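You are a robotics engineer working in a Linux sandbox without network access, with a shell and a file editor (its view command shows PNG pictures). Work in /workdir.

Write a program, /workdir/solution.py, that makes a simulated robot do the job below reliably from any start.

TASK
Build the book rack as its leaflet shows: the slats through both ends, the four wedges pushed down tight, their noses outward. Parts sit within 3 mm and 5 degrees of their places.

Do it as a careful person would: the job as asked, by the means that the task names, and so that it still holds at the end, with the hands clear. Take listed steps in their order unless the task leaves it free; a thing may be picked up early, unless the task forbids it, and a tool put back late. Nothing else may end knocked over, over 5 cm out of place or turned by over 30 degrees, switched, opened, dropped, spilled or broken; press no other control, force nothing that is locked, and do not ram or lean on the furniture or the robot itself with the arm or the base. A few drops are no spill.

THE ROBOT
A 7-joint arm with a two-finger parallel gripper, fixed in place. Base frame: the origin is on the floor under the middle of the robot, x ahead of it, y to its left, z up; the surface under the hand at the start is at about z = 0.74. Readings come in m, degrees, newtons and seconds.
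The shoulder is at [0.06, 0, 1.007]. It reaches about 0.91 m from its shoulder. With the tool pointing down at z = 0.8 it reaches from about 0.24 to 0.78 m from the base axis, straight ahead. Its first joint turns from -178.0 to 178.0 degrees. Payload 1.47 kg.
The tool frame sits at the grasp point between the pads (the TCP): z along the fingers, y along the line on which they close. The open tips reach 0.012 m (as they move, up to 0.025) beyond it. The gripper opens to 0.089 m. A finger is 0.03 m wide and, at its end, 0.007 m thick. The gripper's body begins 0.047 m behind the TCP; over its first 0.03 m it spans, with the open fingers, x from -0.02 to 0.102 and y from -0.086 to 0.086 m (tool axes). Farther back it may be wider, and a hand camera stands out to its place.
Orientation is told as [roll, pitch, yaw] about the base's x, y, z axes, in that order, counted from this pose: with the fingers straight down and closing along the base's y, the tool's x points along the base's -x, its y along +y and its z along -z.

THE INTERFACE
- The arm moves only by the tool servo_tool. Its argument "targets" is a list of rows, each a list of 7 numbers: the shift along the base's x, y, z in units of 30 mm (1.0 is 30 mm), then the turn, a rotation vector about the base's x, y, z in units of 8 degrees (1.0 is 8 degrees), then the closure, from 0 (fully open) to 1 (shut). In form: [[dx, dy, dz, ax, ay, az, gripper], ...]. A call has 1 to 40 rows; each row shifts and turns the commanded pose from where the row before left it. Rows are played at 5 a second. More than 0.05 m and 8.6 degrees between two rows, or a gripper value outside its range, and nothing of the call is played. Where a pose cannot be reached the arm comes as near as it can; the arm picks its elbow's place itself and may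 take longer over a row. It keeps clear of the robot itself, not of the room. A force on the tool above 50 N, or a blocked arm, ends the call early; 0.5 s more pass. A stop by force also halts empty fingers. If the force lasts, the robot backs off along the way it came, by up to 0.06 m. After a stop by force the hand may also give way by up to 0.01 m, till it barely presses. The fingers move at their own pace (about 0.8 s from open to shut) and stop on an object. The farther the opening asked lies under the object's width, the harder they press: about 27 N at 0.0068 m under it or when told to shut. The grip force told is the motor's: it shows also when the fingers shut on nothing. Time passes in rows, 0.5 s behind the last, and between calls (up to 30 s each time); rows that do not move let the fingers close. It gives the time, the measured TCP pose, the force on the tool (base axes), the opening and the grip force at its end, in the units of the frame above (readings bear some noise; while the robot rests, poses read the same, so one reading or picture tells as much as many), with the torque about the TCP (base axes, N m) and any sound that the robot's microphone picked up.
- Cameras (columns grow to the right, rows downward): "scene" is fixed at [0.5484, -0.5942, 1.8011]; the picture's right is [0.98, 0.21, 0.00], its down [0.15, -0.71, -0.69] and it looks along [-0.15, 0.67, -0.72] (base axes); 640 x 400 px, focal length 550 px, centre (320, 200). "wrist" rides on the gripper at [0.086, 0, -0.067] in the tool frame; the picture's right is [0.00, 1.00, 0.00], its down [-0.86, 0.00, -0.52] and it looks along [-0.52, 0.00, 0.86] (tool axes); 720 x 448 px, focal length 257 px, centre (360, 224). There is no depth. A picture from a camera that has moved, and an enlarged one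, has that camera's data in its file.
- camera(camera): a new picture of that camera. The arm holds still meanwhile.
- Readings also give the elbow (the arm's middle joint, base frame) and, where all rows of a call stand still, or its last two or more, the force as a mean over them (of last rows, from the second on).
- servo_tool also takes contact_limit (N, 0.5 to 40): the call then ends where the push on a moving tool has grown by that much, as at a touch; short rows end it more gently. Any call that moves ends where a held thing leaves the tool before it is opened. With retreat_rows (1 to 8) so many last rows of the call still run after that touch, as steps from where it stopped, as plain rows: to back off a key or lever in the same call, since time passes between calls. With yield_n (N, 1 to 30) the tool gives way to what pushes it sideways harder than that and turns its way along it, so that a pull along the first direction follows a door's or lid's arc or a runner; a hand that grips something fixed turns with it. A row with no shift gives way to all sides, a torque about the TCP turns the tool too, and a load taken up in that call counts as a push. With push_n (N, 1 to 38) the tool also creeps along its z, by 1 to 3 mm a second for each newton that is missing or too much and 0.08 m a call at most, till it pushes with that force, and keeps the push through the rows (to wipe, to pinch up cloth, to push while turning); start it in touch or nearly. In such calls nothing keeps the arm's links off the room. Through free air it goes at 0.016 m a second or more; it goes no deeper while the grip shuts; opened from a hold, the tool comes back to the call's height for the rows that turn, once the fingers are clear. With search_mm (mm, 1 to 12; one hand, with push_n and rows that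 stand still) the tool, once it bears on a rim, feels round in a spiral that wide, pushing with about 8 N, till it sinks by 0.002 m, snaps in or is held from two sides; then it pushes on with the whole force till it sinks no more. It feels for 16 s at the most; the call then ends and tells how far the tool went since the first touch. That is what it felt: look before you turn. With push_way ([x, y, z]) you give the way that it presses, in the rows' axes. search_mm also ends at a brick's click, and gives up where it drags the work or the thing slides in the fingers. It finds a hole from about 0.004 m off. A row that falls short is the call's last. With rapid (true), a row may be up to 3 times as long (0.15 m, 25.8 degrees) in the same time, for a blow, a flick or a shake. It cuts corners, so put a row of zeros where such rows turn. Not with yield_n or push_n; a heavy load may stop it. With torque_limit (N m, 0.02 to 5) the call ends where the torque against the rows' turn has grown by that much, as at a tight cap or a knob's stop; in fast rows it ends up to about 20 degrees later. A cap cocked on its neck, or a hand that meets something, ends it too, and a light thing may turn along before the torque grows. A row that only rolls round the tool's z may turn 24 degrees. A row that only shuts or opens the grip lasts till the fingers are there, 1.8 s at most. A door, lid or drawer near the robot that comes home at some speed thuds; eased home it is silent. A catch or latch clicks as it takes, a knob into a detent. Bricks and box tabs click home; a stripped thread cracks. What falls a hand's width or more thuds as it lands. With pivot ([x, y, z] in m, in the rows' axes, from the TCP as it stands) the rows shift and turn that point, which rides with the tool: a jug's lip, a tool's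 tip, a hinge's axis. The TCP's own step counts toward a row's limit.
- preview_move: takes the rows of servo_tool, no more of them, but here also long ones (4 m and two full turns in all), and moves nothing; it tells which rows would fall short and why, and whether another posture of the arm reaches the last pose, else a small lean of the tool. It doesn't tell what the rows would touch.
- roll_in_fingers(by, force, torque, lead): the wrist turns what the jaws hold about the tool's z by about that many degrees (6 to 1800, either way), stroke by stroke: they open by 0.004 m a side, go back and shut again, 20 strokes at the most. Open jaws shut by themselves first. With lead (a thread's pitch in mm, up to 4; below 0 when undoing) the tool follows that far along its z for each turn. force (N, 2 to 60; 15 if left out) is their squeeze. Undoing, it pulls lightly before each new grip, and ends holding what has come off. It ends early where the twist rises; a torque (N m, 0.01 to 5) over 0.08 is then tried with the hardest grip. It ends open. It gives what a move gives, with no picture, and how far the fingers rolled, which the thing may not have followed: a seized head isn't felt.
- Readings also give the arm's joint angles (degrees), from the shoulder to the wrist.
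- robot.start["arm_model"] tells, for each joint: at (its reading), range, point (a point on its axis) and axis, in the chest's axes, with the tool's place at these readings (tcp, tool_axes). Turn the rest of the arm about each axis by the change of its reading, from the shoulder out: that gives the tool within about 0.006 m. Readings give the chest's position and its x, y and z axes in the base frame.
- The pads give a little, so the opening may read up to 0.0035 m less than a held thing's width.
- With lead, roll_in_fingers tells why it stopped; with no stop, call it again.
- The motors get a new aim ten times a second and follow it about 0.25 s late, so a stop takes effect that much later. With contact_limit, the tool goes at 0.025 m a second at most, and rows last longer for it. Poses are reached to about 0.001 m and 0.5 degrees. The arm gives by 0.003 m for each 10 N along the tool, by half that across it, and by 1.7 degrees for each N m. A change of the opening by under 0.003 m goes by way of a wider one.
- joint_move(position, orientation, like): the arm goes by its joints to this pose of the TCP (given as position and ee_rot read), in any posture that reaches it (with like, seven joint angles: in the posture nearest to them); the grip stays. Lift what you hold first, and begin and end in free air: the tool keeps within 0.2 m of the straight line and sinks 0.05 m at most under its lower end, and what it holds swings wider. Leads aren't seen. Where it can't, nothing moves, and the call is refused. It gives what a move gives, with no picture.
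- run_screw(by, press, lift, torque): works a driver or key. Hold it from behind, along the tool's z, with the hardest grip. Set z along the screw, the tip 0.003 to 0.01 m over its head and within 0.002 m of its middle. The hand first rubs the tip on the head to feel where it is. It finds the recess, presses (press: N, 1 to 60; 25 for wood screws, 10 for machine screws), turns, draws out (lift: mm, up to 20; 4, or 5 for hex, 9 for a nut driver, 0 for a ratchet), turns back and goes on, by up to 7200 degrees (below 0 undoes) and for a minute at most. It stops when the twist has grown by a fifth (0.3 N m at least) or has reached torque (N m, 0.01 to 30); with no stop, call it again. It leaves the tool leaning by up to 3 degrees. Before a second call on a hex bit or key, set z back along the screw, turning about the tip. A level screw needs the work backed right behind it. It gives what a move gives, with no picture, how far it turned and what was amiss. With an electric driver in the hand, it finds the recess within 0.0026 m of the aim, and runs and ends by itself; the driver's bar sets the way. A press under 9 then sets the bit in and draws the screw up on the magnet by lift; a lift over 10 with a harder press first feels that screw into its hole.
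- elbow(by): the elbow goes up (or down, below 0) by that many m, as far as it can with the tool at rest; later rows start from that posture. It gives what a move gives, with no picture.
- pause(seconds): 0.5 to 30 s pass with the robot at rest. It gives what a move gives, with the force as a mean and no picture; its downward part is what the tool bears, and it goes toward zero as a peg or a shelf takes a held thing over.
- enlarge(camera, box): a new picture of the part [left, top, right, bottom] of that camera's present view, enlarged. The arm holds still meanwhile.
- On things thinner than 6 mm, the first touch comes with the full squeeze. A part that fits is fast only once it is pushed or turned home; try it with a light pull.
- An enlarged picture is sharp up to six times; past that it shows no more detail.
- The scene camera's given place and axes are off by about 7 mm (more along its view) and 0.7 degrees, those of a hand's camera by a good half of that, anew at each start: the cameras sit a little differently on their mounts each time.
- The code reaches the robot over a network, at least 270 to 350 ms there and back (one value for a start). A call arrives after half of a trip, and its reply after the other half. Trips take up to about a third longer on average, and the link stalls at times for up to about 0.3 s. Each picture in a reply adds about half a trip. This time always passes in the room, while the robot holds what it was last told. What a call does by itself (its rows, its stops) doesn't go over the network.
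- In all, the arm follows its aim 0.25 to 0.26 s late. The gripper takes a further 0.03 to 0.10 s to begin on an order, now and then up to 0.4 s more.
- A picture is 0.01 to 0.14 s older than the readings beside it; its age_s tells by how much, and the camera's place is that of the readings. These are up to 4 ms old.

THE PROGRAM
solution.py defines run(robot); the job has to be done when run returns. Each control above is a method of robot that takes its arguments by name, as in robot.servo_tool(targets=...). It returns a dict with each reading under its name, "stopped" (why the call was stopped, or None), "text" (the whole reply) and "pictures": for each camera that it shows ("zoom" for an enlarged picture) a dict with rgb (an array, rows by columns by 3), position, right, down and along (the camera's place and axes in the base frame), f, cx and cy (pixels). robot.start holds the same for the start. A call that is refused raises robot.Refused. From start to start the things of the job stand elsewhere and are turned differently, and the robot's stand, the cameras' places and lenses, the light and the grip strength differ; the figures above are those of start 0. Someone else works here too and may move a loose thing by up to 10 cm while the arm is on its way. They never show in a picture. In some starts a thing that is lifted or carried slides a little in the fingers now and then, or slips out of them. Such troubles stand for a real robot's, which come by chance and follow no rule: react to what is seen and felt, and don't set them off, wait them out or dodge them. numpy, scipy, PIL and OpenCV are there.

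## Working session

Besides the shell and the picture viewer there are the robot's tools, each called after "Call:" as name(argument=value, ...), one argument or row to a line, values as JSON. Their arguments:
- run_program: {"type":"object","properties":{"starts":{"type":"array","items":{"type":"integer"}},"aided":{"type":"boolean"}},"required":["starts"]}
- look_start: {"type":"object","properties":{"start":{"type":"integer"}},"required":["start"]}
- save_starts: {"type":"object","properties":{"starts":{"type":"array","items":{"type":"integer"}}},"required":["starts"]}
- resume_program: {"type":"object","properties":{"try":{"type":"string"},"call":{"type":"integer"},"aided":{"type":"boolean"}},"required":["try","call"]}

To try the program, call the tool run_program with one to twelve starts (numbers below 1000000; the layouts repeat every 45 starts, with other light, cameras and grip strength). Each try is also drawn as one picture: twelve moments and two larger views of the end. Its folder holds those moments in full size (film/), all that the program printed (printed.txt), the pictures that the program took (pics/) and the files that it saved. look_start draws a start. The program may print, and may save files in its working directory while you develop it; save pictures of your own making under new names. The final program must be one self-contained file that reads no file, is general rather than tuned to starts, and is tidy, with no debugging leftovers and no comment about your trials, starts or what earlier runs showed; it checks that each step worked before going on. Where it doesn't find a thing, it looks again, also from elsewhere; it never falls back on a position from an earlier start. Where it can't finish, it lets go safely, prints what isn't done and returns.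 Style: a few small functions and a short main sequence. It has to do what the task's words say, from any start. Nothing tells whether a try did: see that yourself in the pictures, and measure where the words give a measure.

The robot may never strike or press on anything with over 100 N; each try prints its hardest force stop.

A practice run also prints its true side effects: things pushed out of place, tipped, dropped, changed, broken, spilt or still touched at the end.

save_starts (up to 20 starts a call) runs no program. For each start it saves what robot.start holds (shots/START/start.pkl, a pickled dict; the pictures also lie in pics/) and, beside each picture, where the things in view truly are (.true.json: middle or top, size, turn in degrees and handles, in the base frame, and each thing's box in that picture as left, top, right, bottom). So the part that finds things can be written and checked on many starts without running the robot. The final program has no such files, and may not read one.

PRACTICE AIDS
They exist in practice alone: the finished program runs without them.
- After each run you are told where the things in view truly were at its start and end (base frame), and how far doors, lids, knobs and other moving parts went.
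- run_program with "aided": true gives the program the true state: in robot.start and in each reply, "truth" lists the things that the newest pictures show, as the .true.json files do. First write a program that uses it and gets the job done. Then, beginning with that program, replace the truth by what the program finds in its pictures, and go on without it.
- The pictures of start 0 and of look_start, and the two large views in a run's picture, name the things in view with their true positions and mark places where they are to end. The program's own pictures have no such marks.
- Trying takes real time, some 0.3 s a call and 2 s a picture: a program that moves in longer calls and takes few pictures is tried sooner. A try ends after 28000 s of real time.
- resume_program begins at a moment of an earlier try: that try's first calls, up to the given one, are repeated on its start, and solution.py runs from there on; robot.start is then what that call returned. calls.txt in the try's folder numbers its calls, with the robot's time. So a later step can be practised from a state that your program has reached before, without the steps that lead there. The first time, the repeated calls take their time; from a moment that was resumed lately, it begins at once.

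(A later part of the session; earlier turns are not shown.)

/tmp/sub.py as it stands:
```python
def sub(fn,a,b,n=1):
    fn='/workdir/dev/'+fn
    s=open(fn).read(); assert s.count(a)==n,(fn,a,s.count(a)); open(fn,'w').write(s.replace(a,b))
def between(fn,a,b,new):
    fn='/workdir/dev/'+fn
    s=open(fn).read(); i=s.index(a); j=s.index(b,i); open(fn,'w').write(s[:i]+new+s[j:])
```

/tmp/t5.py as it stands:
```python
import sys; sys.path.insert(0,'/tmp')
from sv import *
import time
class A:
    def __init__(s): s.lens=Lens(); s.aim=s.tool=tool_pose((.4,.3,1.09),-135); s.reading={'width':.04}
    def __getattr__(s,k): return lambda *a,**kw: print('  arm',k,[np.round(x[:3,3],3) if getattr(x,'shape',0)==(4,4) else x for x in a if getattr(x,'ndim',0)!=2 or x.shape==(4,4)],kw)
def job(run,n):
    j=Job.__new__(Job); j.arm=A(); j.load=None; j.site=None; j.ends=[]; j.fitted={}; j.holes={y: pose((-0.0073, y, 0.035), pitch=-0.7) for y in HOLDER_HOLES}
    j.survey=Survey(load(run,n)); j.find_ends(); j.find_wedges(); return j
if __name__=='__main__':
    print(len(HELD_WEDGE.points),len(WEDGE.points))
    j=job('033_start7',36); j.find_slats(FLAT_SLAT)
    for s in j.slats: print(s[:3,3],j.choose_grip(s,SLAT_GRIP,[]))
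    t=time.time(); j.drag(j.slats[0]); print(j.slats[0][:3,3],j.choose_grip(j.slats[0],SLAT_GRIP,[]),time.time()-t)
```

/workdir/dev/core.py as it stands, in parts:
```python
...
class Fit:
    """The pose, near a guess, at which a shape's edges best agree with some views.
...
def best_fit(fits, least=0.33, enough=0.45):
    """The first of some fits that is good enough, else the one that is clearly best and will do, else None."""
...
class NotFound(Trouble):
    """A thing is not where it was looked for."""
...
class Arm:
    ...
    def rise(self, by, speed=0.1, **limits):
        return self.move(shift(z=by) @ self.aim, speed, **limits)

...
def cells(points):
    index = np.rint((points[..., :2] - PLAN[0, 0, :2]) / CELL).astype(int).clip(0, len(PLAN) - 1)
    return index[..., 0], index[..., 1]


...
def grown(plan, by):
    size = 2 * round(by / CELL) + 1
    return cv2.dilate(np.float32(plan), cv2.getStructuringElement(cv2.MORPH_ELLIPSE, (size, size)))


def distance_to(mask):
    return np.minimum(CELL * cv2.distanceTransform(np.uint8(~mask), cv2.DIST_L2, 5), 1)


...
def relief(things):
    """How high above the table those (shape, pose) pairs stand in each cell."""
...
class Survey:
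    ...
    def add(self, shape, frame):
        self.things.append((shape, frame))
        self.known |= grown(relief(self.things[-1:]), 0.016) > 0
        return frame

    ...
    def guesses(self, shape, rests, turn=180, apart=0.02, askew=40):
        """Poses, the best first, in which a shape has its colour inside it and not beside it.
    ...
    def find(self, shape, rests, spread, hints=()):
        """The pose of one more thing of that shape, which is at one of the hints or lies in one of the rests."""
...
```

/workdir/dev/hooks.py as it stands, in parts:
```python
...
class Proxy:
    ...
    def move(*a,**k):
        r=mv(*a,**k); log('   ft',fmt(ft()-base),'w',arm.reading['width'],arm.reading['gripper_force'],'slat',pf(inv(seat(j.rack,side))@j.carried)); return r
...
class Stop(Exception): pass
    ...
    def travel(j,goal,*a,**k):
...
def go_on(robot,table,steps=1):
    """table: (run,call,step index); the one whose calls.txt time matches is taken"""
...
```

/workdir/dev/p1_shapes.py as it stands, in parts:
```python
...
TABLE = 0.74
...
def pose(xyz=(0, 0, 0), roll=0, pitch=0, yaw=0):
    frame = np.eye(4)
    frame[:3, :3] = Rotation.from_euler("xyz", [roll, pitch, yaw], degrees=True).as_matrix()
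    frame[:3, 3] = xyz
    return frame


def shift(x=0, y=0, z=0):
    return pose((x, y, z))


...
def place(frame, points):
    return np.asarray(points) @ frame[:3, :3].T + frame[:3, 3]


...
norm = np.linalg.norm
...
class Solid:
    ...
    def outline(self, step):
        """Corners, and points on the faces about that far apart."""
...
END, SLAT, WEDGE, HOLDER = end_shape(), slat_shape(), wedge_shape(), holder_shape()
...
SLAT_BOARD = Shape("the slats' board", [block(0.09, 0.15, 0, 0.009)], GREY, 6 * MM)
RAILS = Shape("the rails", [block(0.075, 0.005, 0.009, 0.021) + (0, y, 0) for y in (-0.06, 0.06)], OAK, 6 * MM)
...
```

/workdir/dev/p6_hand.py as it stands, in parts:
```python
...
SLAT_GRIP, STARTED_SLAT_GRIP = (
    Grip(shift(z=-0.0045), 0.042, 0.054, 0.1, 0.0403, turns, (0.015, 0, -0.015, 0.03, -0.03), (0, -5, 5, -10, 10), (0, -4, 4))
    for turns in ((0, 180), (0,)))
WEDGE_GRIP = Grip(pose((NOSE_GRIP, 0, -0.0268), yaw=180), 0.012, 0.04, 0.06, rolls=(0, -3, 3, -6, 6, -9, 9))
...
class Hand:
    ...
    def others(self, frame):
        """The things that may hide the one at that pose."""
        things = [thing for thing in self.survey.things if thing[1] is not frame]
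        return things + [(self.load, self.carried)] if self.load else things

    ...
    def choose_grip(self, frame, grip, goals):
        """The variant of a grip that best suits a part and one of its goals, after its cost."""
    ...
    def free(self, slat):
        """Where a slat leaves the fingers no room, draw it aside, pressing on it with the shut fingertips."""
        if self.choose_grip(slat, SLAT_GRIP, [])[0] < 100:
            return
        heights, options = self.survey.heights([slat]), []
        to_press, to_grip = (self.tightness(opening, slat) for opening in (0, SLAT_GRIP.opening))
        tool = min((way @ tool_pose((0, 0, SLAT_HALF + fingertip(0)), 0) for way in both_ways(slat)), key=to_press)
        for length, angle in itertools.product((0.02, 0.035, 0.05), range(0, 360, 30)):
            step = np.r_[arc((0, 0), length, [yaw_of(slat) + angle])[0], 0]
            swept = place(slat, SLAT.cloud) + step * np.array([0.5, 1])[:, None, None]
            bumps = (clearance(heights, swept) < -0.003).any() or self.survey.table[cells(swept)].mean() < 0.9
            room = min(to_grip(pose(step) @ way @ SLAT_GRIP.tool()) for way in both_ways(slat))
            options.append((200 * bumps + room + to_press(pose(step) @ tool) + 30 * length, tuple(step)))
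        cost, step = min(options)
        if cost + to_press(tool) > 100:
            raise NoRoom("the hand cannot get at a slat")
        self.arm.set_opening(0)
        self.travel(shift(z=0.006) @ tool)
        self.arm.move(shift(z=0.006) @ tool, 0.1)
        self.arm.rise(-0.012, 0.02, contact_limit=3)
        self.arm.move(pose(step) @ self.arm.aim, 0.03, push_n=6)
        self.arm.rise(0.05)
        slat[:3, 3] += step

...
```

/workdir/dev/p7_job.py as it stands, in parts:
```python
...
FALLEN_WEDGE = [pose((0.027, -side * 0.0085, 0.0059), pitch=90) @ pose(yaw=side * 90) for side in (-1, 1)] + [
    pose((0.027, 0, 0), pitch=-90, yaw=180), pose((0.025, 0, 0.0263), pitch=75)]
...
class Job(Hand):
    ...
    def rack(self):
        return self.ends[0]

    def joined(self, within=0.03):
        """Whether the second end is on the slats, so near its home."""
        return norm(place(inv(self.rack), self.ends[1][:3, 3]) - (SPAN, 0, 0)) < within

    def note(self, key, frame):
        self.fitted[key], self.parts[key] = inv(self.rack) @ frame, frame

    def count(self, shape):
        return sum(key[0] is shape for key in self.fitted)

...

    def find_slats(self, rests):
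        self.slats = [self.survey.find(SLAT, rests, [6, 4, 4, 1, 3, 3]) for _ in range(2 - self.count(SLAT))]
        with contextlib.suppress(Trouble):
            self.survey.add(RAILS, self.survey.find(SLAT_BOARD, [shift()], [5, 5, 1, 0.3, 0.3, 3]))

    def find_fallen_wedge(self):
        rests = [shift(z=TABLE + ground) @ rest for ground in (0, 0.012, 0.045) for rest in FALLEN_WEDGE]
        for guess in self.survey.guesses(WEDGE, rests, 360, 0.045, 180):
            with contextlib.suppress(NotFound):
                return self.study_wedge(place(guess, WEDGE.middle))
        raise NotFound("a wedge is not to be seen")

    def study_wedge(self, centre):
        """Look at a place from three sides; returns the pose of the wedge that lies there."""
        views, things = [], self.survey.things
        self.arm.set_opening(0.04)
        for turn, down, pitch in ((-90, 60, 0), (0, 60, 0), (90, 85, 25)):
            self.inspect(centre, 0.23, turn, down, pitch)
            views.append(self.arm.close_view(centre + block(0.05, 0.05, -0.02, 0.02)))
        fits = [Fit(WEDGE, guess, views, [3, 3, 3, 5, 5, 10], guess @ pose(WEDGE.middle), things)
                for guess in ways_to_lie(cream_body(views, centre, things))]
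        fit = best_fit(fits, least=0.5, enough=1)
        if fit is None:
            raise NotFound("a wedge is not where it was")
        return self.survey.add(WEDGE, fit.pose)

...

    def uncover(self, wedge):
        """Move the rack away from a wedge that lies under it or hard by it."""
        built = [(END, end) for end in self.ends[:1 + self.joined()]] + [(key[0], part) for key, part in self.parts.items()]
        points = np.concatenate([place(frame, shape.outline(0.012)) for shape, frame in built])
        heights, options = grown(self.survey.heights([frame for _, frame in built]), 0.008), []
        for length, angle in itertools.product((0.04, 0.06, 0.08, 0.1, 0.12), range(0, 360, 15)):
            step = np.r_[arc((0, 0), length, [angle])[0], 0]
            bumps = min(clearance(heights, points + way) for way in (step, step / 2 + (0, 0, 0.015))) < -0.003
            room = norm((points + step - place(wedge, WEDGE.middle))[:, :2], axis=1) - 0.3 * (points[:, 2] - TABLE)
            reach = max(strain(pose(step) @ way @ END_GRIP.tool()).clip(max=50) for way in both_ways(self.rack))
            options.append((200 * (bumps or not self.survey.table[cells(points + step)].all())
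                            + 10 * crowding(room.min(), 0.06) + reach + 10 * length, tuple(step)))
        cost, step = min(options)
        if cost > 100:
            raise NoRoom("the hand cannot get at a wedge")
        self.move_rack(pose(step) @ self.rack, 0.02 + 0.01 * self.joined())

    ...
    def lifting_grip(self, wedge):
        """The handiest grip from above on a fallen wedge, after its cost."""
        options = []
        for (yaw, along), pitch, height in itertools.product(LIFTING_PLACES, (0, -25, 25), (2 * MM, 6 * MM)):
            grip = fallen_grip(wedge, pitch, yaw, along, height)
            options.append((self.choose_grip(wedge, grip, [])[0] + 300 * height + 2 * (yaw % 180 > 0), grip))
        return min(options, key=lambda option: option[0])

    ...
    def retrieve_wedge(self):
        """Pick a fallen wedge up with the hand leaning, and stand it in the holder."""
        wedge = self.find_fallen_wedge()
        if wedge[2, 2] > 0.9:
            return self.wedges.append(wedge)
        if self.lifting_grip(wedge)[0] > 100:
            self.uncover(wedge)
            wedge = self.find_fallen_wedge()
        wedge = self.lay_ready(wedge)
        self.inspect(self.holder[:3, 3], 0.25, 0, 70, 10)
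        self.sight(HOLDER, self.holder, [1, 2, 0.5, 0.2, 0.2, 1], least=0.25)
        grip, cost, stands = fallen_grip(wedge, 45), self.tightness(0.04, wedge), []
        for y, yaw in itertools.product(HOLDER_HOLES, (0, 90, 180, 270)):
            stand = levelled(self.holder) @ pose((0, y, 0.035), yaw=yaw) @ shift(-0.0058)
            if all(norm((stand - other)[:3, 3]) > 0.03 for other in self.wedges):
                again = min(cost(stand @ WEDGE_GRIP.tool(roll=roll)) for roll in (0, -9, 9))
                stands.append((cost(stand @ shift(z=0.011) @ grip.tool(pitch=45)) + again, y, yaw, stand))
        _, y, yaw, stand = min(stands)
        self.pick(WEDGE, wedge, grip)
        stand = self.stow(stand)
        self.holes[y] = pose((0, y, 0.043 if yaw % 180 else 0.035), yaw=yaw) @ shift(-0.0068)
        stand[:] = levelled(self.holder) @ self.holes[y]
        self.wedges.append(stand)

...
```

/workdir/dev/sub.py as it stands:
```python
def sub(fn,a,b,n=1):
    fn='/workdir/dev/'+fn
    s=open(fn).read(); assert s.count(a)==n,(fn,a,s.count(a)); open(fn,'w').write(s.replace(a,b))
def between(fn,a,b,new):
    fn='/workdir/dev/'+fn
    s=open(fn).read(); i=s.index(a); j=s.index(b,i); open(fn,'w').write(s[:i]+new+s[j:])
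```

```bash
cd /workdir/dev; cat p1_shapes.py p2_vision.py
```

```text
"""Build the wedged book rack in the leaflet's order: end, slats, wedges, end, wedges.

Parts are found by fitting their known shapes to the edges in wrist pictures.
Lengths are in metres, angles in degrees, poses are 4 x 4 matrices in the base frame.
"""
import contextlib
import itertools

import cv2
import numpy as np
from scipy import ndimage
from scipy.optimize import least_squares
from scipy.spatial import ConvexHull
from scipy.spatial.transform import Rotation

TABLE = 0.74
MM = 0.001


# ---------------------------------------------------------------- poses

def pose(xyz=(0, 0, 0), roll=0, pitch=0, yaw=0):
    frame = np.eye(4)
    frame[:3, :3] = Rotation.from_euler("xyz", [roll, pitch, yaw], degrees=True).as_matrix()
    frame[:3, 3] = xyz
    return frame


def shift(x=0, y=0, z=0):
    return pose((x, y, z))


def twist(six):
    """The small motion given by a shift and a rotation vector."""
    frame = pose(six[:3])
    frame[:3, :3] = Rotation.from_rotvec(six[3:], degrees=True).as_matrix()
    return frame


def untwist(frame):
    return np.r_[frame[:3, 3], Rotation.from_matrix(frame[:3, :3]).as_rotvec(degrees=True)]


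def place(frame, points):
    return np.asarray(points) @ frame[:3, :3].T + frame[:3, 3]


def yaw_of(frame):
    return np.degrees(np.arctan2(frame[..., 1, 0], frame[..., 0, 0]))


def levelled(frame):
    return pose(frame[:3, 3], yaw=yaw_of(frame))


def lies_flat(frame):
    """Whether a slat is level, as far as the pictures can tell; they show its pitch better than its roll."""
    return (np.abs(np.degrees(frame[2, :2])) < (0.8, 3)).all()


def both_ways(frame):
    return [frame, frame @ pose(yaw=180)]


def facing_like(frame, other):
    """Of a pose and its half turn, the one that points most like the other."""
    return max(both_ways(frame), key=lambda turned: turned[:3, 0] @ other[:3, 0])


def wrap(angle):
    return (angle + 180) % 360 - 180


def unit(vectors):
    return vectors / (np.linalg.norm(vectors, axis=-1, keepdims=True) + 1e-12)


inv = np.linalg.inv
norm = np.linalg.norm


# ---------------------------------------------------------------- shapes

SHARP, SMOOTH, OPENING, INLAY = range(4)


class Solid:
    """A union of convex pieces, each given by its corners."""

    def __init__(self, pieces):
        self.hulls = [ConvexHull(piece) for piece in pieces]
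        self.planes = [np.unique(hull.equations.round(7), axis=0) for hull in self.hulls]
        self.corners = np.concatenate(pieces)

    def gap(self, points):
        """About how far each point is from the solid; negative inside."""
        return np.min([(points @ p[:, :3].T + p[:, 3]).max(1) for p in self.planes], axis=0)

    def hides(self, eye, points):
        hidden = np.zeros(len(points), bool)
        for p in self.planes:
            rate = (points - eye) @ p[:, :3].T
            cross = -(p[:, :3] @ eye + p[:, 3]) / np.where(rate == 0, 1e-12, rate)
            enter = np.where(rate < 0, cross, 0).max(1)
            hidden |= enter < np.where(rate >= 0, cross, 1).min(1).clip(max=1)
        return hidden

    def outline(self, step):
        """Corners, and points on the faces about that far apart."""
        grid, skin = self.grid(step, step / 2), [self.corners[::1 + len(self.corners) // 100]]
        for p in self.planes:
            near = grid[np.abs((grid @ p[:, :3].T + p[:, 3]).max(1)) < step / 2]
            for _ in range(3):
                gaps = near @ p[:, :3].T + p[:, 3]
                near -= gaps.max(1)[:, None] * p[gaps.argmax(1), :3]
            skin.append(near)
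        return np.concatenate(skin)

    def grid(self, step, margin=0.0):
        low, high = self.corners.min(0) - margin, self.corners.max(0) + margin
        axes = [np.linspace(a + MM, b - MM, int((b - a) / step) + 2) for a, b in zip(low, high)]
        return np.stack(np.meshgrid(*axes), -1).reshape(-1, 3)


class Shape(Solid):
    """A solid with its colours and with points along its edges and markings."""

    def __init__(self, name, pieces, colours, spacing, marks=(), lowest=-1.0, pinched=1.0):
        """Nothing shows below the level `lowest`; above the level `pinched` only edges along y do."""
        super().__init__(pieces)
        self.name, self.colours = name, colours
        rows = np.concatenate([edge_points(*edge, spacing) for edge in self.hull_edges()])
        points, along, first, second, _ = rows[:, :15].reshape(-1, 5, 3).transpose(1, 0, 2)
        bare = [self.gap(points + 3e-4 * a - 1e-4 * unit(b - a * (a * b).sum(1)[:, None])) > 1e-4
                for a, b in ((first, second), (second, first))]
        shown = (points[:, 2] > lowest) & ((points[:, 2] < pinched) | (np.abs(along[:, 1]) > 0.9))
        rows = np.concatenate([rows[bare[0] & bare[1] & shown]]
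                              + [edge_points(*edge, spacing) for mark in marks for edge in mark])
        self.kind = rows[:, 15]
        self.points, self.along, self.first, self.second, self.inward = (
            rows[:, :15].reshape(-1, 5, 3).transpose(1, 0, 2))
        grid = self.grid(0.003)
        self.cloud = grid[(self.gap(grid) < 0) & (grid[:, 2] > lowest)]
        self.middle = self.cloud.mean(0)

    def hull_edges(self):
        for hull in self.hulls:
            normals = hull.equations[:, :3]
            for i, neighbours in enumerate(hull.neighbors):
                for k, j in enumerate(neighbours):
                    bend = normals[i] @ normals[j]
                    if i < j and bend < 0.9999:
                        a, b = hull.points[np.delete(hull.simplices[i], k)]
                        yield (a, b, normals[i], normals[j], -normals[i] - normals[j],
                               SHARP if bend < 0.7 else SMOOTH)


def edge_points(a, b, first, second, inward, kind, spacing):
    count = max(1, round(norm(b - a) / spacing))
    points = a + np.outer((np.arange(count) + 0.5) / count, b - a)
    return np.c_[points, np.tile(np.r_[unit(b - a), first, second, unit(inward), kind], (count, 1))]


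def mark(outline, axis, level, kind):
    """The edges of a convex outline drawn on the face at that level of that axis."""
    corners = np.insert(outline[ConvexHull(outline).vertices], axis, level, axis=1)
    normal = np.eye(3)[axis] * np.sign(level)
    return [(a, b, normal, normal, corners.mean(0) - (a + b) / 2, kind)
            for a, b in zip(corners, np.roll(corners, 1, axis=0))]


def prism(outline, axis, low, high):
    return np.concatenate([np.insert(np.asarray(outline, float), axis, level, axis=1) for level in (low, high)])


def rectangle(a, b):
    return np.array([[u, v] for u in a for v in b], float)


def block(half_x, half_y, low, high):
    return prism(rectangle((-half_x, half_x), (-half_y, half_y)), 2, low, high)


def arc(centre, radius, angles):
    angles = np.radians(angles)
    return np.asarray(centre) + radius * np.c_[np.cos(angles), np.sin(angles)]


END_HALF = 9 * MM           # half the thickness of an end
END_TOP = 124 * MM
MORTISE_Y, MORTISE_Z = 33 * MM, 45 * MM
SHOULDER, SLAT_TIP, SLAT_HALF = 80 * MM, 135 * MM, 6 * MM
HOLE_OUTER = 112.3 * MM     # the wall of a slat's hole on which the wedge bears
WEDGE_LENGTH = 64 * MM
WEDGE_TIP = (5 * MM, 0, -WEDGE_LENGTH)
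HOLDER_HOLES = np.array([-82.5, -27.5, 27.5, 82.5]) * MM

WALNUT, CREAM, GREY, GREEN = [(0.47, 0.06)], [(0.28, 0.1)], [(0.15, -0.145)], [(0.0, 0.0)]
ORANGE, OAK = [(0.6, 0.26), (0.75, 0.36), (0.9, 0.46)], [(0.44, 0.37)]


def end_shape():
    """Origin on the table under the middle; x through the plate, z up."""
    hub, oval = np.array([0, 60]), np.array([1.04, 1])
    outlines = [rectangle((-67.4, 67.4), (8, 60)), arc((0, 0), 61, np.arange(-10, 191, 20)) * oval + hub]
    outlines += [arc(arc((0, 0), 50.1, [a])[0] * oval + hub, 15, a + np.arange(-60, 61, 20)) for a in range(0, 181, 20)]
    pieces = [prism(outline * MM, 0, -END_HALF, END_HALF) for outline in outlines]
    foot = np.array([(-44.8, 0.4), (44.8, 0.4), (44.8, 6.7), (12, 16.3), (-12, 16.3), (-44.8, 6.7)]) * MM
    pieces += [prism(foot, 1, side * 47.3 * MM, side * 64.7 * MM) for side in (-1, 1)]
    marks = []
    for face in (-1, 1):
        for a in range(20, 161, 20):
            petal = np.r_[arc(arc(hub, 11.2, [a])[0], 1.1, [a - 97, a + 97]),
                          arc(arc(hub, 50, [a])[0], 6.1, a + np.linspace(-97, 97, 7))]
            marks.append(mark(petal * MM, 0, face * (END_HALF + 0.15 * MM), INLAY))
        for side in (-1, 1):
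            mortise = rectangle((-15.2, 15.2), (-6.05, 6.05)) * MM + (side * MORTISE_Y, MORTISE_Z)
            marks.append(mark(mortise, 0, face * END_HALF, OPENING))
    return Shape("an end", pieces, WALNUT, 4 * MM, marks)


def slat_shape():
    """Origin in the middle; x along the slat, z through its thickness."""
    pieces = [block(SHOULDER, 0.021, -SLAT_HALF, SLAT_HALF)]
    marks = []
    for side in (-1, 1):
        pieces.append(np.r_[prism(rectangle((-15, 15), (-6, 6)) * MM, 0, side * 0.07, side * 0.125),
                            prism(rectangle((-10.3, 10.3), (-2, 2)) * MM, 0, side * 0.13, side * SLAT_TIP)])
        hole = rectangle((side * 0.096, side * HOLE_OUTER), (-6.5 * MM, 6.5 * MM))
        marks += [mark(hole, 2, face * SLAT_HALF, OPENING) for face in (-1, 1)]
    return Shape("a slat", pieces, ORANGE, 3 * MM, marks)


def wedge_shape(**hidden):
    """Origin at the top of the flat back; x towards the nose, z up."""
    shank = np.array([(0, 0), (16.3, 0), (16.3, -17), (10.7, -62), (9.4, -63.8), (1.2, -63.8), (0, -62)]) * MM
    nose = arc((16.3, -8.4), 8.4, np.linspace(-90, 90, 10)) * MM
    pieces = [prism(outline, 1, -6 * MM, 6 * MM) for outline in (shank, nose)]
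    return Shape("a wedge", pieces, CREAM, 1.5 * MM, **hidden)


def holder_shape():
    """The bar in whose holes the wedges wait. Origin on its top; y along it."""
    marks = [mark(rectangle((-7, 7), (-6.5, 6.5)) * MM + (0, y), 2, 1e-6, OPENING) for y in HOLDER_HOLES]
    return Shape("the wedges' holder", [block(0.0192, 0.1068, -0.03, 0)], OAK, 4 * MM, marks)


def fingertip(opening):
    """How far the fingers reach beyond the TCP."""
    return 0.025 - 2.75 * (opening - 0.02) ** 2


def hand_solid(opening, camera=True):
    """Fingers, links, body and camera, in the tool frame."""
    tip, face = fingertip(opening), opening / 2
    pieces = [prism(rectangle((-0.021, 0.104 if camera else 0.025), (-0.045, 0.045)), 2, -0.047, -0.1),
              np.r_[block(0.04, 0.05, -0.075, -0.1), block(0.075, 0.06, -0.22, -0.3)]]
    finger = np.array([(0, 0), (7.5, 0), (12, -18), (12, -50), (0, -50)]) * MM + (face, tip)
    links = np.r_[np.array([(3, -41), (14, -41), (43, -75)]) * MM + (face, tip), [(face + 0.043, -0.08), (0.005, -0.08)]]
    for side in (-1, 1):
        pieces += [prism(finger * (side, 1), 0, -0.0155, 0.0155), prism(links * (side, 1), 0, -0.019, 0.019)]
    return Solid(pieces)


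END, SLAT, WEDGE, HOLDER = end_shape(), slat_shape(), wedge_shape(), holder_shape()
WEDGE_HEAD, HELD_WEDGE = wedge_shape(lowest=-0.031), wedge_shape(pinched=-0.04)
SLAT_BOARD = Shape("the slats' board", [block(0.09, 0.15, 0, 0.009)], GREY, 6 * MM)
RAILS = Shape("the rails", [block(0.075, 0.005, 0.009, 0.021) + (0, y, 0) for y in (-0.06, 0.06)], OAK, 6 * MM)
WEDGE_BOARD = Shape("the wedges' board", [block(0.1, 0.14, -0.039, -0.03) + (-0.062, 0.0175, 0)], GREY, 6 * MM)


# ---------------------------------------------------------------- vision

GLARE = np.log(240)


def log_colour(rgb):
    return np.log(rgb.astype(np.float32) + 6)


def chroma(colour):
    return np.stack([colour[..., 0] - colour[..., 1], colour[..., 1] - colour[..., 2]], -1)


def table_tint(rgb):
    """The chroma of the green table top; all colours are told relative to it."""
    tints = chroma(log_colour(cv2.blur(rgb, (5, 5)))).reshape(-1, 2)
    return np.median(tints[(tints[:, 0] < -0.1) & (tints[:, 1] > 0)], axis=0)


def camera_pose(picture):
    frame = pose(picture["position"])
    frame[:3, :3] = Rotation.from_matrix(np.c_[picture["right"], picture["down"], picture["along"]]).as_matrix()
    return frame


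class Lens:
    """What is learnt about a camera: the error of its told pose, and its colour cast."""

    def __init__(self, tint=(0, 0)):
        self.error, self.tint, self.calibrated = np.eye(4), tint, False


class View:
    """A picture, with the (solid, pose) pairs that are known to stand in the way."""

    def __init__(self, picture, lens, tool=None, blockers=()):
        self.lens, self.tool, self.blockers = lens, tool, list(blockers)
        self.told = camera_pose(picture)
        self.rgb, self.f = picture["rgb"], picture["f"]
        self.centre = np.array([picture["cx"], picture["cy"]]) - 0.5

    @property
    def camera(self):
        return self.told @ self.lens.error

    def project(self, points):
        local = place(inv(self.camera), points)
        return self.f * local[..., :2] / local[..., 2:].clip(0.01) + self.centre

    def colours_at(self, points):
        columns, rows = self.project(points).round().astype(int).T
        return self.rgb[rows.clip(0, len(self.rgb) - 1), columns.clip(0, self.rgb.shape[1] - 1)]

    def shows(self, points, things=()):
        pixels = self.project(points)
        shown = ((pixels > 4) & (pixels < np.array(self.rgb.shape[1::-1]) - 4)).all(1)
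        for solid, frame in [*self.blockers, *things]:
            shown &= ~solid.hides(place(inv(frame), self.camera[:3, 3]), place(inv(frame), points))
        return shown

    def mask(self, things, level):
        """An image that is 1 where a piece of those (solid, pose) pairs shows that rises above the level."""
        image = np.zeros(self.rgb.shape[:2], np.uint8)
        for corners in (place(frame, hull.points) for solid, frame in things for hull in solid.hulls):
            if corners[:, 2].max() > level:
                cv2.fillConvexPoly(image, cv2.convexHull(np.int32(self.project(corners).round())), 1)
        return np.float32(cv2.dilate(image, np.ones((5, 5))))

    def sample(self, image, points):
        """What an image of this view holds at an array of points; 0 outside it."""
        return cv2.remap(image, np.float32(self.project(points)), None, cv2.INTER_LINEAR)

    def likeness(self, colour, colours):
        """From 0 to 1: how well each colour agrees with one of those. In strong light cream shows as white."""
        tint = chroma(colour) - self.lens.tint
        like = np.max([np.exp(-((tint - c) ** 2).sum(-1) / (2 * 0.11 ** 2)) for c in colours], axis=0)
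        return np.maximum(like, colour.mean(-1) > GLARE) if colours is CREAM else like


class Profiles:
    """The edge strength along short lines across each edge point of a shape that a view shows."""
    HALF = 12

    def __init__(self, shape, frame, view, reach, blockers):
        eye = place(inv(frame), view.camera[:3, 3])
        sight = unit(eye - shape.points)
        facing = np.array([(sight * normal).sum(1) for normal in (shape.first, shape.second)])
        rim = (facing.max(0) > 0) & (facing.min(0) <= 0.02)
        inner = (facing.min(0) > 0.15) & (shape.kind != SMOOTH)
        chosen = np.flatnonzero((rim & (shape.kind <= SMOOTH)) | inner)
        chosen = chosen[~shape.hides(eye, shape.points[chosen] + 0.6 * MM * sight[chosen])]
        chosen = chosen[view.shows(place(frame, shape.points[chosen]))]
        for solid, other in blockers:
            local = inv(other) @ frame
            chosen = chosen[~solid.hides(place(local, eye), place(local, shape.points[chosen] + MM * sight[chosen]))]
        self.view, self.points = view, shape.points[chosen]
        self.pixels = view.project(place(frame, self.points))
        along, inward = (view.project(place(frame, self.points + 1e-4 * way[chosen])) - self.pixels
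                         for way in (shape.along, shape.inward))
        self.normal = unit(along)[:, ::-1] * (1, -1)
        self.normal *= np.where((self.normal * inward).sum(1) > 0, -1, 1)[:, None]
        self.scale = view.f / max(place(inv(view.camera) @ frame, shape.middle)[2], 0.07)
        self.step = max(0.6, reach * self.scale / self.HALF)
        self.rim, self.kind = rim[chosen], shape.kind[chosen]
        self.strength = self.measure(shape) if len(chosen) else np.zeros((0, 2 * self.HALF + 1))

    def measure(self, shape):
        image = cv2.GaussianBlur(self.view.rgb.astype(np.float32), (0, 0), 0.6 * self.step)
        out = self.normal[:, None] * (np.arange(-self.HALF - 2, self.HALF + 3) * self.step)[:, None]
        side = self.normal[:, None, ::-1] * (1, -1) * max(1.5, self.step)
        colour = np.mean([cv2.remap(image, np.float32(self.pixels[:, None] + out + k * side), None,
                                    cv2.INTER_LINEAR, borderMode=cv2.BORDER_REPLICATE) for k in (-1, 0, 1)], axis=0)
        logs = log_colour(colour)
        change = (colour[:, 3:-1] - colour[:, 1:-3]) / (6 + (colour[:, 4:] + colour[:, :-4]) / 2)
        light = change.mean(-1)
        strength = np.hypot(light, 2 * norm(change - light[..., None], axis=-1))
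        like = self.view.likeness(logs, shape.colours)
        inside, outside = like[:, :-4], like[:, 4:]
        weight = np.where(self.rim[:, None], 0.1 + np.sqrt(inside) * (1 - 0.8 * outside),
                          0.1 + 0.6 * np.sqrt(np.maximum(inside, outside)))
        strength *= np.where(self.kind[:, None] == INLAY, light < 0, weight)
        return strength / (strength + 0.1)

    def offsets(self, frame):
        """Where the points lie on their lines, in steps, with the shape at that pose."""
        return ((self.view.project(place(frame, self.points)) - self.pixels) * self.normal).sum(1) / self.step

    def peaks(self, near, width):
        """The strongest edge near those offsets, and how strong it is."""
        s = self.strength
        steps = np.arange(1 - self.HALF, self.HALF)
        summit = (s[:, 1:-1] >= s[:, :-2]) & (s[:, 1:-1] >= s[:, 2:])
        value = s[:, 1:-1] * summit * np.exp(-0.5 * ((steps - near[:, None]) / width) ** 2)
        rows, best = np.arange(len(s)), value.argmax(1)
        a, b, c = (1 / (1 - s[rows, best + k]) for k in range(3))
        return steps[best] + np.clip((a - c) / (2 * (a - 2 * b + c) - 1e-9), -0.5, 0.5), value[rows, best]


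class Fit:
    """The pose, near a guess, at which a shape's edges best agree with some views.

    spread tells how far the guess may be off: in mm along, and in degrees about, the axes of `about`.
    score is the mean strength of the edges where the shape then has them.
    """

    def __init__(self, shape, guess, views, spread, about=None, blockers=()):
        self.shape, self.guess = shape, guess
        self.about = guess if about is None else about
        self.spread = np.array(spread) * [MM, MM, MM, 1, 1, 1]
        self.off, self.score, self.lines = np.zeros(6), 0.0, []
        size = norm(place(inv(self.about) @ guess, shape.cloud[::7]), axis=1).mean()
        reach = 2.5 * max(self.spread[:3].max(), np.radians(self.spread[3:].max()) * size)
        share, random = 1.0, np.random.default_rng(0)
        for _ in range(6):
            self.lines = [Profiles(shape, self.pose, view, reach * share, blockers) for view in views]
            self.lines = [line for line in self.lines if len(line.points) >= 8]
            if not self.lines:
                return
            self.improve(share, random)
            share = max(share / 2.2, 0.8 * MM / reach)
        self.edges = [line.peaks(line.offsets(self.pose), 1.2 + 0.25 * MM * line.scale / line.step)
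                      for line in self.lines]
        self.score = np.concatenate([value for _, value in self.edges]).mean()

    @property
    def pose(self):
        return self.posed(self.off)

    def posed(self, off):
        return self.about @ twist(off * self.spread) @ inv(self.about) @ self.guess

    def improve(self, share, random):
        """A random search over the profiles, then weighted least squares on the nearest edges."""
        slope = np.concatenate([np.array([line.offsets(self.posed(self.off + 0.01 * axis)) * 100
                                          for axis in np.eye(6)]).T for line in self.lines])
        strength = np.pad(np.concatenate([line.strength for line in self.lines]), ((0, 0), (1, 1)))
        rows, step = np.arange(len(slope))[:, None], np.zeros(6)
        for scatter in share * np.array([1.0, 0.6, 0.35, 0.2]):
            trials = np.r_[[step], step + scatter * random.standard_normal((500, 6))]
            columns = np.rint(slope @ trials.T + Profiles.HALF + 1).astype(int).clip(0, 2 * Profiles.HALF + 2)
            step = trials[np.argmax(strength[rows, columns].mean(0) - 0.002 * ((self.off + trials) ** 2).sum(1))]
        splits = np.cumsum([len(line.points) for line in self.lines])[:-1]
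        for width in (2.0, 1.5, 1.5):
            near = slope @ step
            found, value = np.concatenate([line.peaks(part, width) for line, part
                                           in zip(self.lines, np.split(near, splits))], axis=1)
            weighted = slope.T * 0.3 * value ** 2 / (1 + (found - near) ** 2)
            step = np.linalg.solve(weighted @ slope + np.eye(6), weighted @ found - self.off)
        self.off = self.off + step


def best_fit(fits, least=0.33, enough=0.45):
    """The first of some fits that is good enough, else the one that is clearly best and will do, else None."""
    best = None
    for fit in fits:
        if fit.score > (best.score + 0.02 if best else least):
            best = fit
        if fit.score > enough:
            break
    return best


def calibrate(lens, fits):
    """Find the camera's error from single-view fits of one thing that was seen from several sides."""
    def residuals(x):
        lens.error = twist(x[:6] * scale)
        parts = [x[:6] / [5, 5, 8, 0.5, 0.5, 0.5], x[6:] / 20]
        for fit in fits:
            line, (found, value) = fit.lines[0], fit.edges[0]
            misses = (line.offsets(first @ twist(x[6:] * scale)) - found) * line.step / line.scale
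            parts.append(misses / (0.3 * MM) * value * 4 / norm(value))
        return np.concatenate(parts)

    scale, first = np.array([MM, MM, MM, 1, 1, 1]), fits[0].pose
    x = least_squares(residuals, np.r_[untwist(lens.error) / scale, np.zeros(6)], loss="soft_l1", f_scale=0.5).x
    lens.error = twist(x[:6] * scale)
    return first @ twist(x[6:] * scale)
```

```bash
cd /workdir/dev; cat /tmp/t15.py /tmp/t6.py /tmp/t14.py /tmp/sh.py; grep -n "PRINT\|> pick\|> look_around\|survey\|ends " ../runs/049_start104/log.txt | sed -n 1,60p | cut -c1-220
```

```text
import sys; sys.path.insert(0,'/tmp')
from t8 import *
def last(run,p,n): return max(k for k in (int(re.findall(r'(\d+)\.pkl',f)[0]) for f in glob.glob(f'/workdir/runs/{run}/{p}*.pkl')) if k<n)
def f(a):
    run,n=a; j=job2(run,n,last(run,'state',n)); out=[]
    for s in j.slats:
        th=[t for t in j.survey.things if t[1] is not s and t[0] not in (RAILS,SLAT_BOARD)]
        fs=[Fit(SLAT,s@pose(roll=r),j.survey.views,[2,2,3,sp,1,1],blockers=th) for r,sp in ((0,1),(-17,5),(17,5),(0,10))]
        out.append(' '.join('%.2f/%.0f'%(x.score,np.degrees(np.arcsin(x.pose[2,1]))) for x in fs))
    return run+' %d  '%n+'  |  '.join(out)
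from multiprocessing import Pool
cs=[('049_start104',n) for n in (151,176,199,224,251,274)]
for s in (102,103,105,106,108,141):
    run='049_start%d'%s; cs.append((run,sorted(int(re.findall(r'(\d+)\.pkl',f)[0]) for f in glob.glob(f'/workdir/runs/{run}/survey*.pkl'))[2]))
for r in Pool(2).map(f,cs): print(r)
import sys; sys.path.insert(0,'/tmp')
from t5 import *
def job2(run,n,st):
    s=pickle.load(open(f'/workdir/runs/{run}/state{st}.pkl','rb'))
    j=Job.__new__(Job); j.arm=A(); j.load=None; j.site,j.ends,j.holes=s['site'],s['ends'],s['holes']; j.fitted={(SLAT if k[0] else WEDGE,*k[1:]):v for k,v in s['fitted'].items()}
    j.survey=Survey(load(run,n)); j.find_ends(); j.find_wedges(); j.find_slats(FLAT_SLAT+PROPPED_SLAT); return j
if __name__=='__main__':
  for run,n,st in (('036_start9',205,192),('036_start9',248,235),('036_start14',380,367)):
    j=job2(run,n,st); t=time.time()
    rests = [shift(z=TABLE + ground) @ rest for ground in (0, 0.009,0.039,0.051) for rest in FALLEN_WEDGE]
    for g in j.survey.guesses(WEDGE,rests,360): print(run,place(g,WEDGE.middle).round(3),yaw_of(g@pose(pitch=-90)).round(),g[2,:3].round(1))
    print(time.time()-t)
import sys; sys.path.insert(0,'/tmp')
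from t8 import *
ims=[]
for a in sys.argv[1:]:
    run,x,y,z=a.split(':'); p=np.array([x,y,z],float)
    ns=sorted(int(re.findall(r'(\d+)\.pkl',f)[0]) for f in glob.glob(f'/workdir/runs/{run}/survey*.pkl'))
    for v in load(run,ns[-1]):
        q=v.project(p).astype(int); im=np.pad(v.rgb,((200,200),(200,200),(0,0)))[q[1]+155:q[1]+245,q[0]+140:q[0]+260,::-1]
        ims.append(cv2.resize(im,(300,225),interpolation=cv2.INTER_CUBIC))
viz.sheet(ims,5,300,225)
import sys,cv2
sys.path.insert(0,'/workdir/dev'); import viz
cols=int(sys.argv[1]); w=int(sys.argv[2]); ims=[]
for a in sys.argv[3:]:
    d,ns=a.split(':')
    for n in ns.split(','): ims.append(cv2.imread('/workdir/runs/%s/%s'%(d,'fit%03d.jpg'%int(n) if n.isdigit() else n)))
viz.sheet(ims,cols,w,int(w*448/720))
1:> look_around 0 c0
3:   survey end 0.57 end 0.52 holder 0.42 holder 0.28 holder 0.30 holder 0.20 holder 0.17 holder 0.26 slat 0.62 slat 0.63 board 0.37 board 0.18 board 0.20 board 0.20 board 0.25 board 0.27 | t24
4:   ends [306.1 313.6 736.4 0. 0. 133.8] [416.6 218.4 738.9 0. 0. 53.1] slats [161.3 550.8 758.5 -0.2 -0.3 42.5] [224.7 483.4 739.6 0.5 0. 49.3] wedges 4
27:> look_around 0 c23
28:   survey end 0.61 end 0.55 holder 0.48 slat 0.67 slat 0.65 board 0.60 | t90
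29:   ends [299.2 318.4 741.8 0. 0. 133.5] [409.5 221.9 741.7 0. 0. 53.1] slats [219. 488. 747.9 1. -0.2 49.2] [156.2 554.6 768.2 -0.7 -0.1 42.3] wedges 4
33: > pick an end [409.5 221.9 741.7 0. 0. 53.1] c36
36:PRINT the first end: an end is not where it was
38:> look_around 1 c42
39:   survey end 0.05 end 0.60 end 0.04 end 0.52 holder 0.46 slat 0.68 slat 0.64 board 0.60 | t135
40:   ends [ 467.6 288.7 741.1 0.  0. -128.2] [298.9 318.4 741.5 0. 0. 133.5] slats [218.9 488. 747.6 0.9 -0.3 49.2] [156.2 555. 767.9 -0.6 -0.2 42.3] wedges 4
44: > pick an end [ 467.6 288.7 741.1 0.  0. -128.2] c55
54:> look_around 0 c71
55:   survey end 0.56 end 0.60 holder 0.48 slat 0.67 slat 0.64 board 0.59 | t204
56:   ends [392. 507.2 741.6 0. 0. -48.3] [299. 318.4 741.7 0. 0. 133.5] slats [219.1 487.9 747.8 1. -0.3 49.2] [156.3 554.6 768.1 -0.6 -0.1 42.3] wedges 4
59: > pick a slat [219.1 487.9 747.8 1. -0.3 49.2] c84
84:> look_around 0 c114
85:   survey end 0.54 end 0.61 holder 0.48 slat 0.65 board 0.59 | t281
86:   ends [390.3 508.8 741.3 0. 0. -49.1] [299.1 318.4 741.5 0. 0. 133.5] slats [156.5 555.1 767.9 -0.6 -0.2 42.3] wedges 4
88: > pick a slat [156.5 555.1 767.9 -0.6 -0.2 42.3] c127
97:PRINT the second slat: it slipped out of the fingers
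99:> look_around 1 c138
100:   survey end 0.54 end 0.61 holder 0.45 slat 0.55 board 0.61 | t340
101:   ends [390.3 508.9 741.7 0. 0. -49.1] [299.1 318.3 741.9 0. 0. 133.6] slats [212.2 557.9 761.1 0.5 -1.7 125.3] wedges 4
104:  > pick a slat [212.2 557.9 761.1 0.5 -1.7 125.3] c151
112:PRINT the second slat: the fingers missed a slat
114:> look_around 2 c163
115:   survey end 0.54 end 0.59 holder 0.47 slat 0.57 board 0.60 | t394
116:   ends [390.4 508.9 741.5 0. 0. -49.1] [299.3 318.1 741.6 0. 0. 133.5] slats [209.9 556.4 762.2 -0.1 -1.8 125.7] wedges 4
119:  > pick a slat [209.9 556.4 762.2 -0.1 -1.8 125.7] c176
129:PRINT the second slat: it slipped out of the fingers
131:> look_around 3 c186
132:   survey end 0.56 end 0.59 holder 0.49 slat 0.58 board 0.60 | t446
133:   ends [390.3 508.7 741.6 0. 0. -49. ] [299. 318.4 741.8 0. 0. 133.6] slats [206.7 551.9 760.8 -0.4 0.5 134. ] wedges 4
135: > pick a slat [206.7 551.9 760.8 -0.4 0.5 134. ] c199
146:PRINT the second slat: it slipped out of the fingers
148:> look_around 4 c211
149:   survey end 0.56 end 0.60 holder 0.49 slat 0.54 board 0.60 | t501
150:   ends [390.3 509. 741.5 0. 0. -49.1] [299.1 318.3 741.7 0. 0. 133.5] slats [206.1 551.6 760.4 0.3 0.6 132.8] wedges 4
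152: > pick a slat [206.1 551.6 760.4 0.3 0.6 132.8] c224
160:PRINT the second slat: the fingers missed a slat
162:> look_around 5 c238
163:   survey end 0.56 end 0.61 holder 0.47 slat 0.53 board 0.60 | t557
164:   ends [390.2 508.9 741.4 0. 0. -49.1] [299.1 318.1 741.5 0. 0. 133.6] slats [205.8 551.6 760.1 0.2 0.7 132.6] wedges 4
166: > pick a slat [205.8 551.6 760.1 0.2 0.7 132.6] c251
175:PRINT the second slat: it slipped out of the fingers
177:> look_around 6 c261
178:   survey end 0.53 end 0.60 holder 0.46 slat 0.65 board 0.60 | t607
179:   ends [390.4 508.8 741.5 0. 0. -48.9] [299. 318.5 741.6 0. 0. 133.6] slats [203.8 548.1 756.4 0.1 0.4 132.1] wedges 4
181: > pick a slat [203.8 548.1 756.4 0.1 0.4 132.1] c274
206:> look_around 0 c306
207:   survey end 0.49 end 0.60 holder 0.49 board 0.61 | t693
208:   ends [388.7 510.6 741.7 0. 0. -48.2] [298.9 318.5 741.8 0. 0. 133.4] slats wedges 4
215: > pick a wedge [560.8 40.4 814.4 0. -0.7 -49.1] c323
223:PRINT the first wedge: dropped on purpose
225:> look_around 1 c334
226:   survey end 0.48 end 0.61 holder 0.50 board 0.61 | t756
227:   ends [389. 511.1 741.7 0. 0. -48.2] [299.2 318.1 741.8 0. 0. 133.5] slats wedges 3
266:PRINT the first wedge: a wedge is not to be seen
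268:> look_around 2 c398
```

```bash
cd /workdir/dev; cat > /tmp/e50.py <<'EOF'
import sys; sys.path.insert(0,'/workdir/dev')
from sub import *
f='p7_job.py'
sub(f,'''        if wedge[2, 2] > 0.9:
            return self.wedges.append(wedge)
        if self.lifting_grip(wedge)[0] > 100:
            self.uncover(wedge)
''','''        if wedge[2, 2] > 0.95 and self.choose_grip(wedge, WEDGE_GRIP, [])[0] < 100:
            return self.wedges.append(wedge)
        if self.lifting_grip(wedge)[0] > 100:
            self.uncover(place(wedge, WEDGE.middle))
''')
sub(f,'''    def uncover(self, wedge):
        """Move the rack away from a wedge that lies under it or hard by it."""
        built = [(END, end) for end in self.ends[:1 + self.joined()]] + [(key[0], part) for key, part in self.parts.items()]
        points = np.concatenate([place(frame, shape.outline(0.012)) for shape, frame in built])
        heights, options = grown(self.survey.heights([frame for _, frame in built]), 0.008), []
''','''    def uncover(self, spot):
        """Move the rack away from a wedge that lies under it or hard by it."""
        points = np.concatenate([place(frame, shape.outline(0.012)) for shape, frame in self.built])
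        heights, options = grown(self.survey.heights([frame for _, frame in self.built]), 0.008), []
''')
sub(f,'''norm((points + step - place(wedge, WEDGE.middle))[:, :2], axis=1)''','''norm((points + step - spot)[:, :2], axis=1)''')
sub(f,'''    def note(self, key, frame):
''','''    @property
    def built(self):
        """The rack so far, as (shape, pose) pairs."""
        return [(END, end) for end in self.ends[:1 + self.joined()]] + [(key[0], part) for key, part in self.parts.items()]

    def note(self, key, frame):
''')
between(f,'    def find_slats(self, rests):','    def study_wedge','''    def find_slats(self, rests):
        survey = self.survey
        self.slats = [survey.find(SLAT, rests, [6, 4, 4, 1, 3, 3]) for _ in range(2 - self.count(SLAT))]
        for slat in self.slats:
            level, *canted = (Fit(SLAT, slat @ pose(roll=roll), survey.views, [2, 2, 3, spread, 1, 1], blockers=self.others(slat))
                              for roll, spread in ((0, 1), (-17, 5), (17, 5)))
            fit = best_fit(canted, least=level.score + 0.03, enough=1)
            if fit and cant_of(fit.pose):
                slat[:] = fit.pose
        with contextlib.suppress(Trouble):
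            survey.add(RAILS, survey.find(SLAT_BOARD, [shift()], [5, 5, 1, 0.3, 0.3, 3]))

    def find_fallen_wedge(self):
        """Study the likely places. Where that is in vain and the rack covers one of them, move the rack."""
        rests = [shift(z=TABLE + ground) @ rest for ground in (0, 0.012, 0.045) for rest in FALLEN_WEDGE]
        spots = [place(guess, WEDGE.middle) for guess in self.survey.guesses(WEDGE, rests, 360, 0.045, 180)]
        for spot in spots:
            with contextlib.suppress(NotFound):
                return self.study_wedge(spot)
        covered = [spot for spot in spots if distance_to(relief(self.built) > 0)[cells(spot)] < 0.015]
        if covered:
            self.uncover(covered[0])
        raise NotFound("a wedge is not to be seen")

''')
sub('p1_shapes.py','''def both_ways(frame):''','''def cant_of(frame):
    """How far a slat that has one edge up on something is rolled; 0 for any other."""
    roll = np.degrees(np.arcsin(frame[2, 1]))
    return roll if abs(roll) > 9 else 0.0


def both_ways(frame):''')
f='p6_hand.py'
sub(f,'''        """Where a slat leaves the fingers no room, draw it aside, pressing on it with the shut fingertips."""
        if self.choose_grip(slat, SLAT_GRIP, [])[0] < 100:
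            return
''','''        """Where a slat is canted or leaves the fingers no room, draw it aside, pressing on it with the shut fingertips."""
        cant = cant_of(slat)
        if not cant and self.choose_grip(slat, SLAT_GRIP, [])[0] < 100:
            return
        raised = 0.021 * abs(np.sin(np.radians(cant)))
        slat[:] = shift(z=-raised) @ slat @ pose(roll=-cant)
''')
sub(f,'''        self.travel(shift(z=0.006) @ tool)
        self.arm.move(shift(z=0.006) @ tool, 0.1)
        self.arm.rise(-0.012, 0.02, contact_limit=3)
''','''        hover = shift(z=0.006 + 1.5 * raised) @ tool
        self.travel(hover)
        self.arm.move(hover, 0.1)
        self.arm.rise(-0.012 - 1.5 * raised, 0.02, contact_limit=3)
''')
EOF
python3 /tmp/e50.py && python3 build.py && cat > /workdir/solution.py <<'EOF'
import sys; sys.path.insert(0,'/workdir/dev')
import hooks
def run(robot):
    hooks.go_on(robot,[('049_start104',138,3),('049_start104',334,4),('049_start141',580,5),('049_start107',622,8)])
EOF
python3 -c "import core"; ls ../runs/049_start104/state*.pkl ../runs/049_start141/state*.pkl ../runs/049_start107/state*.pkl | tr '\n' ' ' | sed 's/..\/runs\///g'
```

```text
049_start104/state0.pkl 049_start104/state114.pkl 049_start104/state138.pkl 049_start104/state163.pkl 049_start104/state186.pkl 049_start104/state211.pkl 049_start104/state23.pkl 049_start104/state238.pkl 049_start104/state261.pkl 049_start104/state306.pkl 049_start104/state334.pkl 049_start104/state398.pkl 049_start104/state42.pkl 049_start104/state461.pkl 049_start104/state525.pkl 049_start104/state589.pkl 049_start104/state653.pkl 049_start104/state71.pkl 049_start107/state0.pkl 049_start107/state101.pkl 049_start107/state153.pkl 049_start107/state179.pkl 049_start107/state208.pkl 049_start107/state23.pkl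 049_start107/state311.pkl 049_start107/state340.pkl 049_start107/state435.pkl 049_start107/state474.pkl 049_start107/state503.pkl 049_start107/state53.pkl 049_start107/state593.pkl 049_start107/state622.pkl 049_start107/state648.pkl 049_start107/state674.pkl 049_start107/state700.pkl 049_start107/state726.pkl 049_start107/state752.pkl 049_start141/state0.pkl 049_start141/state114.pkl 049_start141/state161.pkl 049_start141/state191.pkl 049_start141/state229.pkl 049_start141/state23.pkl 049_start141/state291.pkl 049_start141/state327.pkl 049_start141/state387.pkl 049_start141/state450.pkl 049_start141/state54.pkl 049_start141/state550.pkl 049_start141/state580.pkl 049_start141/state648.pkl 049_start141/state713.pkl 049_start141/state781.pkl 049_start141/state849.pkl 049_start141/state916.pkl 
```

Call:
resume_program(
  try="049_start104",
  call=138,
)

```text
start 104: the program ran to its end; ended at 499 s after 78 calls; force stops 0; side effects: none; picture: runs/050_start104/film.png
truly, at the start (base frame, m): rack end middle [0.299, 0.319, 0.802], turned -46.0 degrees; rack end middle [0.41, 0.223, 0.802], turned 53.0 degrees; slat middle [0.219, 0.488, 0.746], turned -131.0 degrees; slat middle [0.156, 0.555, 0.767], turned 43.0 degrees; wedge middle [0.568, 0.033, 0.782], turned -49.0 degrees; wedge middle [0.61, 0.069, 0.782], turned -49.0 degrees; wedge middle [0.651, 0.105, 0.782], turned -49.0 degrees; wedge middle [0.693, 0.141, 0.782], turned -49.0 degrees; slat board middle [0.128, 0.586, 0.75], turned -47.0 degrees; duster middle [-0.08, 0.696, 0.758], its own corners [[-0.081, 0.784, 0.741], [0.032, 0.729, 0.753], [-0.126, 0.564, 0.741], [-0.185, 0.742, 0.741]], 34% lying open; orange t-shirt middle [0.081, 0.826, 0.783], its own corners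 (two of the hem, then the upper outer ends) [[0.154, 0.766, 0.744], [0.062, 0.821, 0.742], [0.228, 0.86, 0.752], [0.08, 0.733, 0.741]], the middle of its top edge [0.026, 0.927, 0.744], 12% lying open
truly, at the end (base frame, m): rack end middle [0.299, 0.319, 0.802], turned -46.0 degrees; rack end middle [0.39, 0.509, 0.802], turned -49.0 degrees; slat middle [0.424, 0.42, 0.783], turned 131.0 degrees; slat middle [0.214, 0.544, 0.755], turned -40.0 degrees; wedge middle [0.568, 0.033, 0.782], turned -49.0 degrees; wedge middle [0.61, 0.069, 0.782], turned -49.0 degrees; wedge middle [0.651, 0.105, 0.782], turned -49.0 degrees; wedge middle [0.693, 0.141, 0.782], turned -49.0 degrees; slat board middle [0.128, 0.586, 0.75], turned -48.0 degrees; book rack leaflet middle [0.553, 0.634, 0.873], turned -52.0 degrees; orange t-shirt middle [0.081, 0.826, 0.783], its own corners (two of the hem, then the upper outer ends) [[0.154, 0.766, 0.744], [0.062, 0.821, 0.742], [0.228, 0.86, 0.752], [0.08, 0.733, 0.741]], the middle of its top edge [0.026, 0.927, 0.744], 12% lying open; duster middle [-0.08, 0.696, 0.758], its own corners [[-0.081, 0.784, 0.741], [0.032, 0.729, 0.753], [-0.126, 0.564, 0.741], [-0.185, 0.742, 0.741]], 34% lying open
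g [1] a slat is not where it was
g [1] a slat is not where it was
g [1] it slipped out of the fingers
failed
```

Call:
resume_program(
  try="049_start104",
  call=334,
)

```text
start 104: the program ran to its end; ended at 1035 s after 123 calls; force stops 0; side effects: none; picture: runs/051_start104/film.png
truly, at the start (base frame, m): rack end middle [0.299, 0.319, 0.802], turned -46.0 degrees; rack end middle [0.41, 0.223, 0.802], turned 53.0 degrees; slat middle [0.219, 0.488, 0.746], turned -131.0 degrees; slat middle [0.156, 0.555, 0.767], turned 43.0 degrees; wedge middle [0.568, 0.033, 0.782], turned -49.0 degrees; wedge middle [0.61, 0.069, 0.782], turned -49.0 degrees; wedge middle [0.651, 0.105, 0.782], turned -49.0 degrees; wedge middle [0.693, 0.141, 0.782], turned -49.0 degrees; slat board middle [0.128, 0.586, 0.75], turned -47.0 degrees; duster middle [-0.08, 0.696, 0.758], its own corners [[-0.081, 0.784, 0.741], [0.032, 0.729, 0.753], [-0.126, 0.564, 0.741], [-0.185, 0.742, 0.741]], 34% lying open; orange t-shirt middle [0.081, 0.826, 0.783], its own corners (two of the hem, then the upper outer ends) [[0.154, 0.766, 0.744], [0.062, 0.821, 0.742], [0.228, 0.86, 0.752], [0.08, 0.733, 0.741]], the middle of its top edge [0.026, 0.927, 0.744], 12% lying open
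truly, at the end (base frame, m): rack end middle [0.299, 0.318, 0.802], turned -46.0 degrees; rack end middle [0.389, 0.511, 0.802], turned -48.0 degrees; slat middle [0.423, 0.423, 0.784], turned 132.0 degrees; slat middle [0.472, 0.465, 0.783], turned 131.0 degrees; wedge middle [0.349, 0.505, 0.794], turned 132.0 degrees; wedge middle [0.609, 0.069, 0.782], turned -49.0 degrees; wedge middle [0.651, 0.105, 0.782], turned -49.0 degrees; wedge middle [0.693, 0.141, 0.782], turned -49.0 degrees; book rack leaflet middle [0.553, 0.634, 0.873], turned -52.0 degrees; slat board middle [0.127, 0.586, 0.75], turned -47.0 degrees; orange t-shirt middle [0.081, 0.826, 0.783], its own corners (two of the hem, then the upper outer ends) [[0.154, 0.766, 0.744], [0.062, 0.821, 0.742], [0.228, 0.86, 0.752], [0.08, 0.733, 0.741]], the middle of its top edge [0.026, 0.927, 0.744], 12% lying open
g [0, -1] the fingers met something on their way to a wedge
g [0, -1] it slipped out of the fingers
done
```

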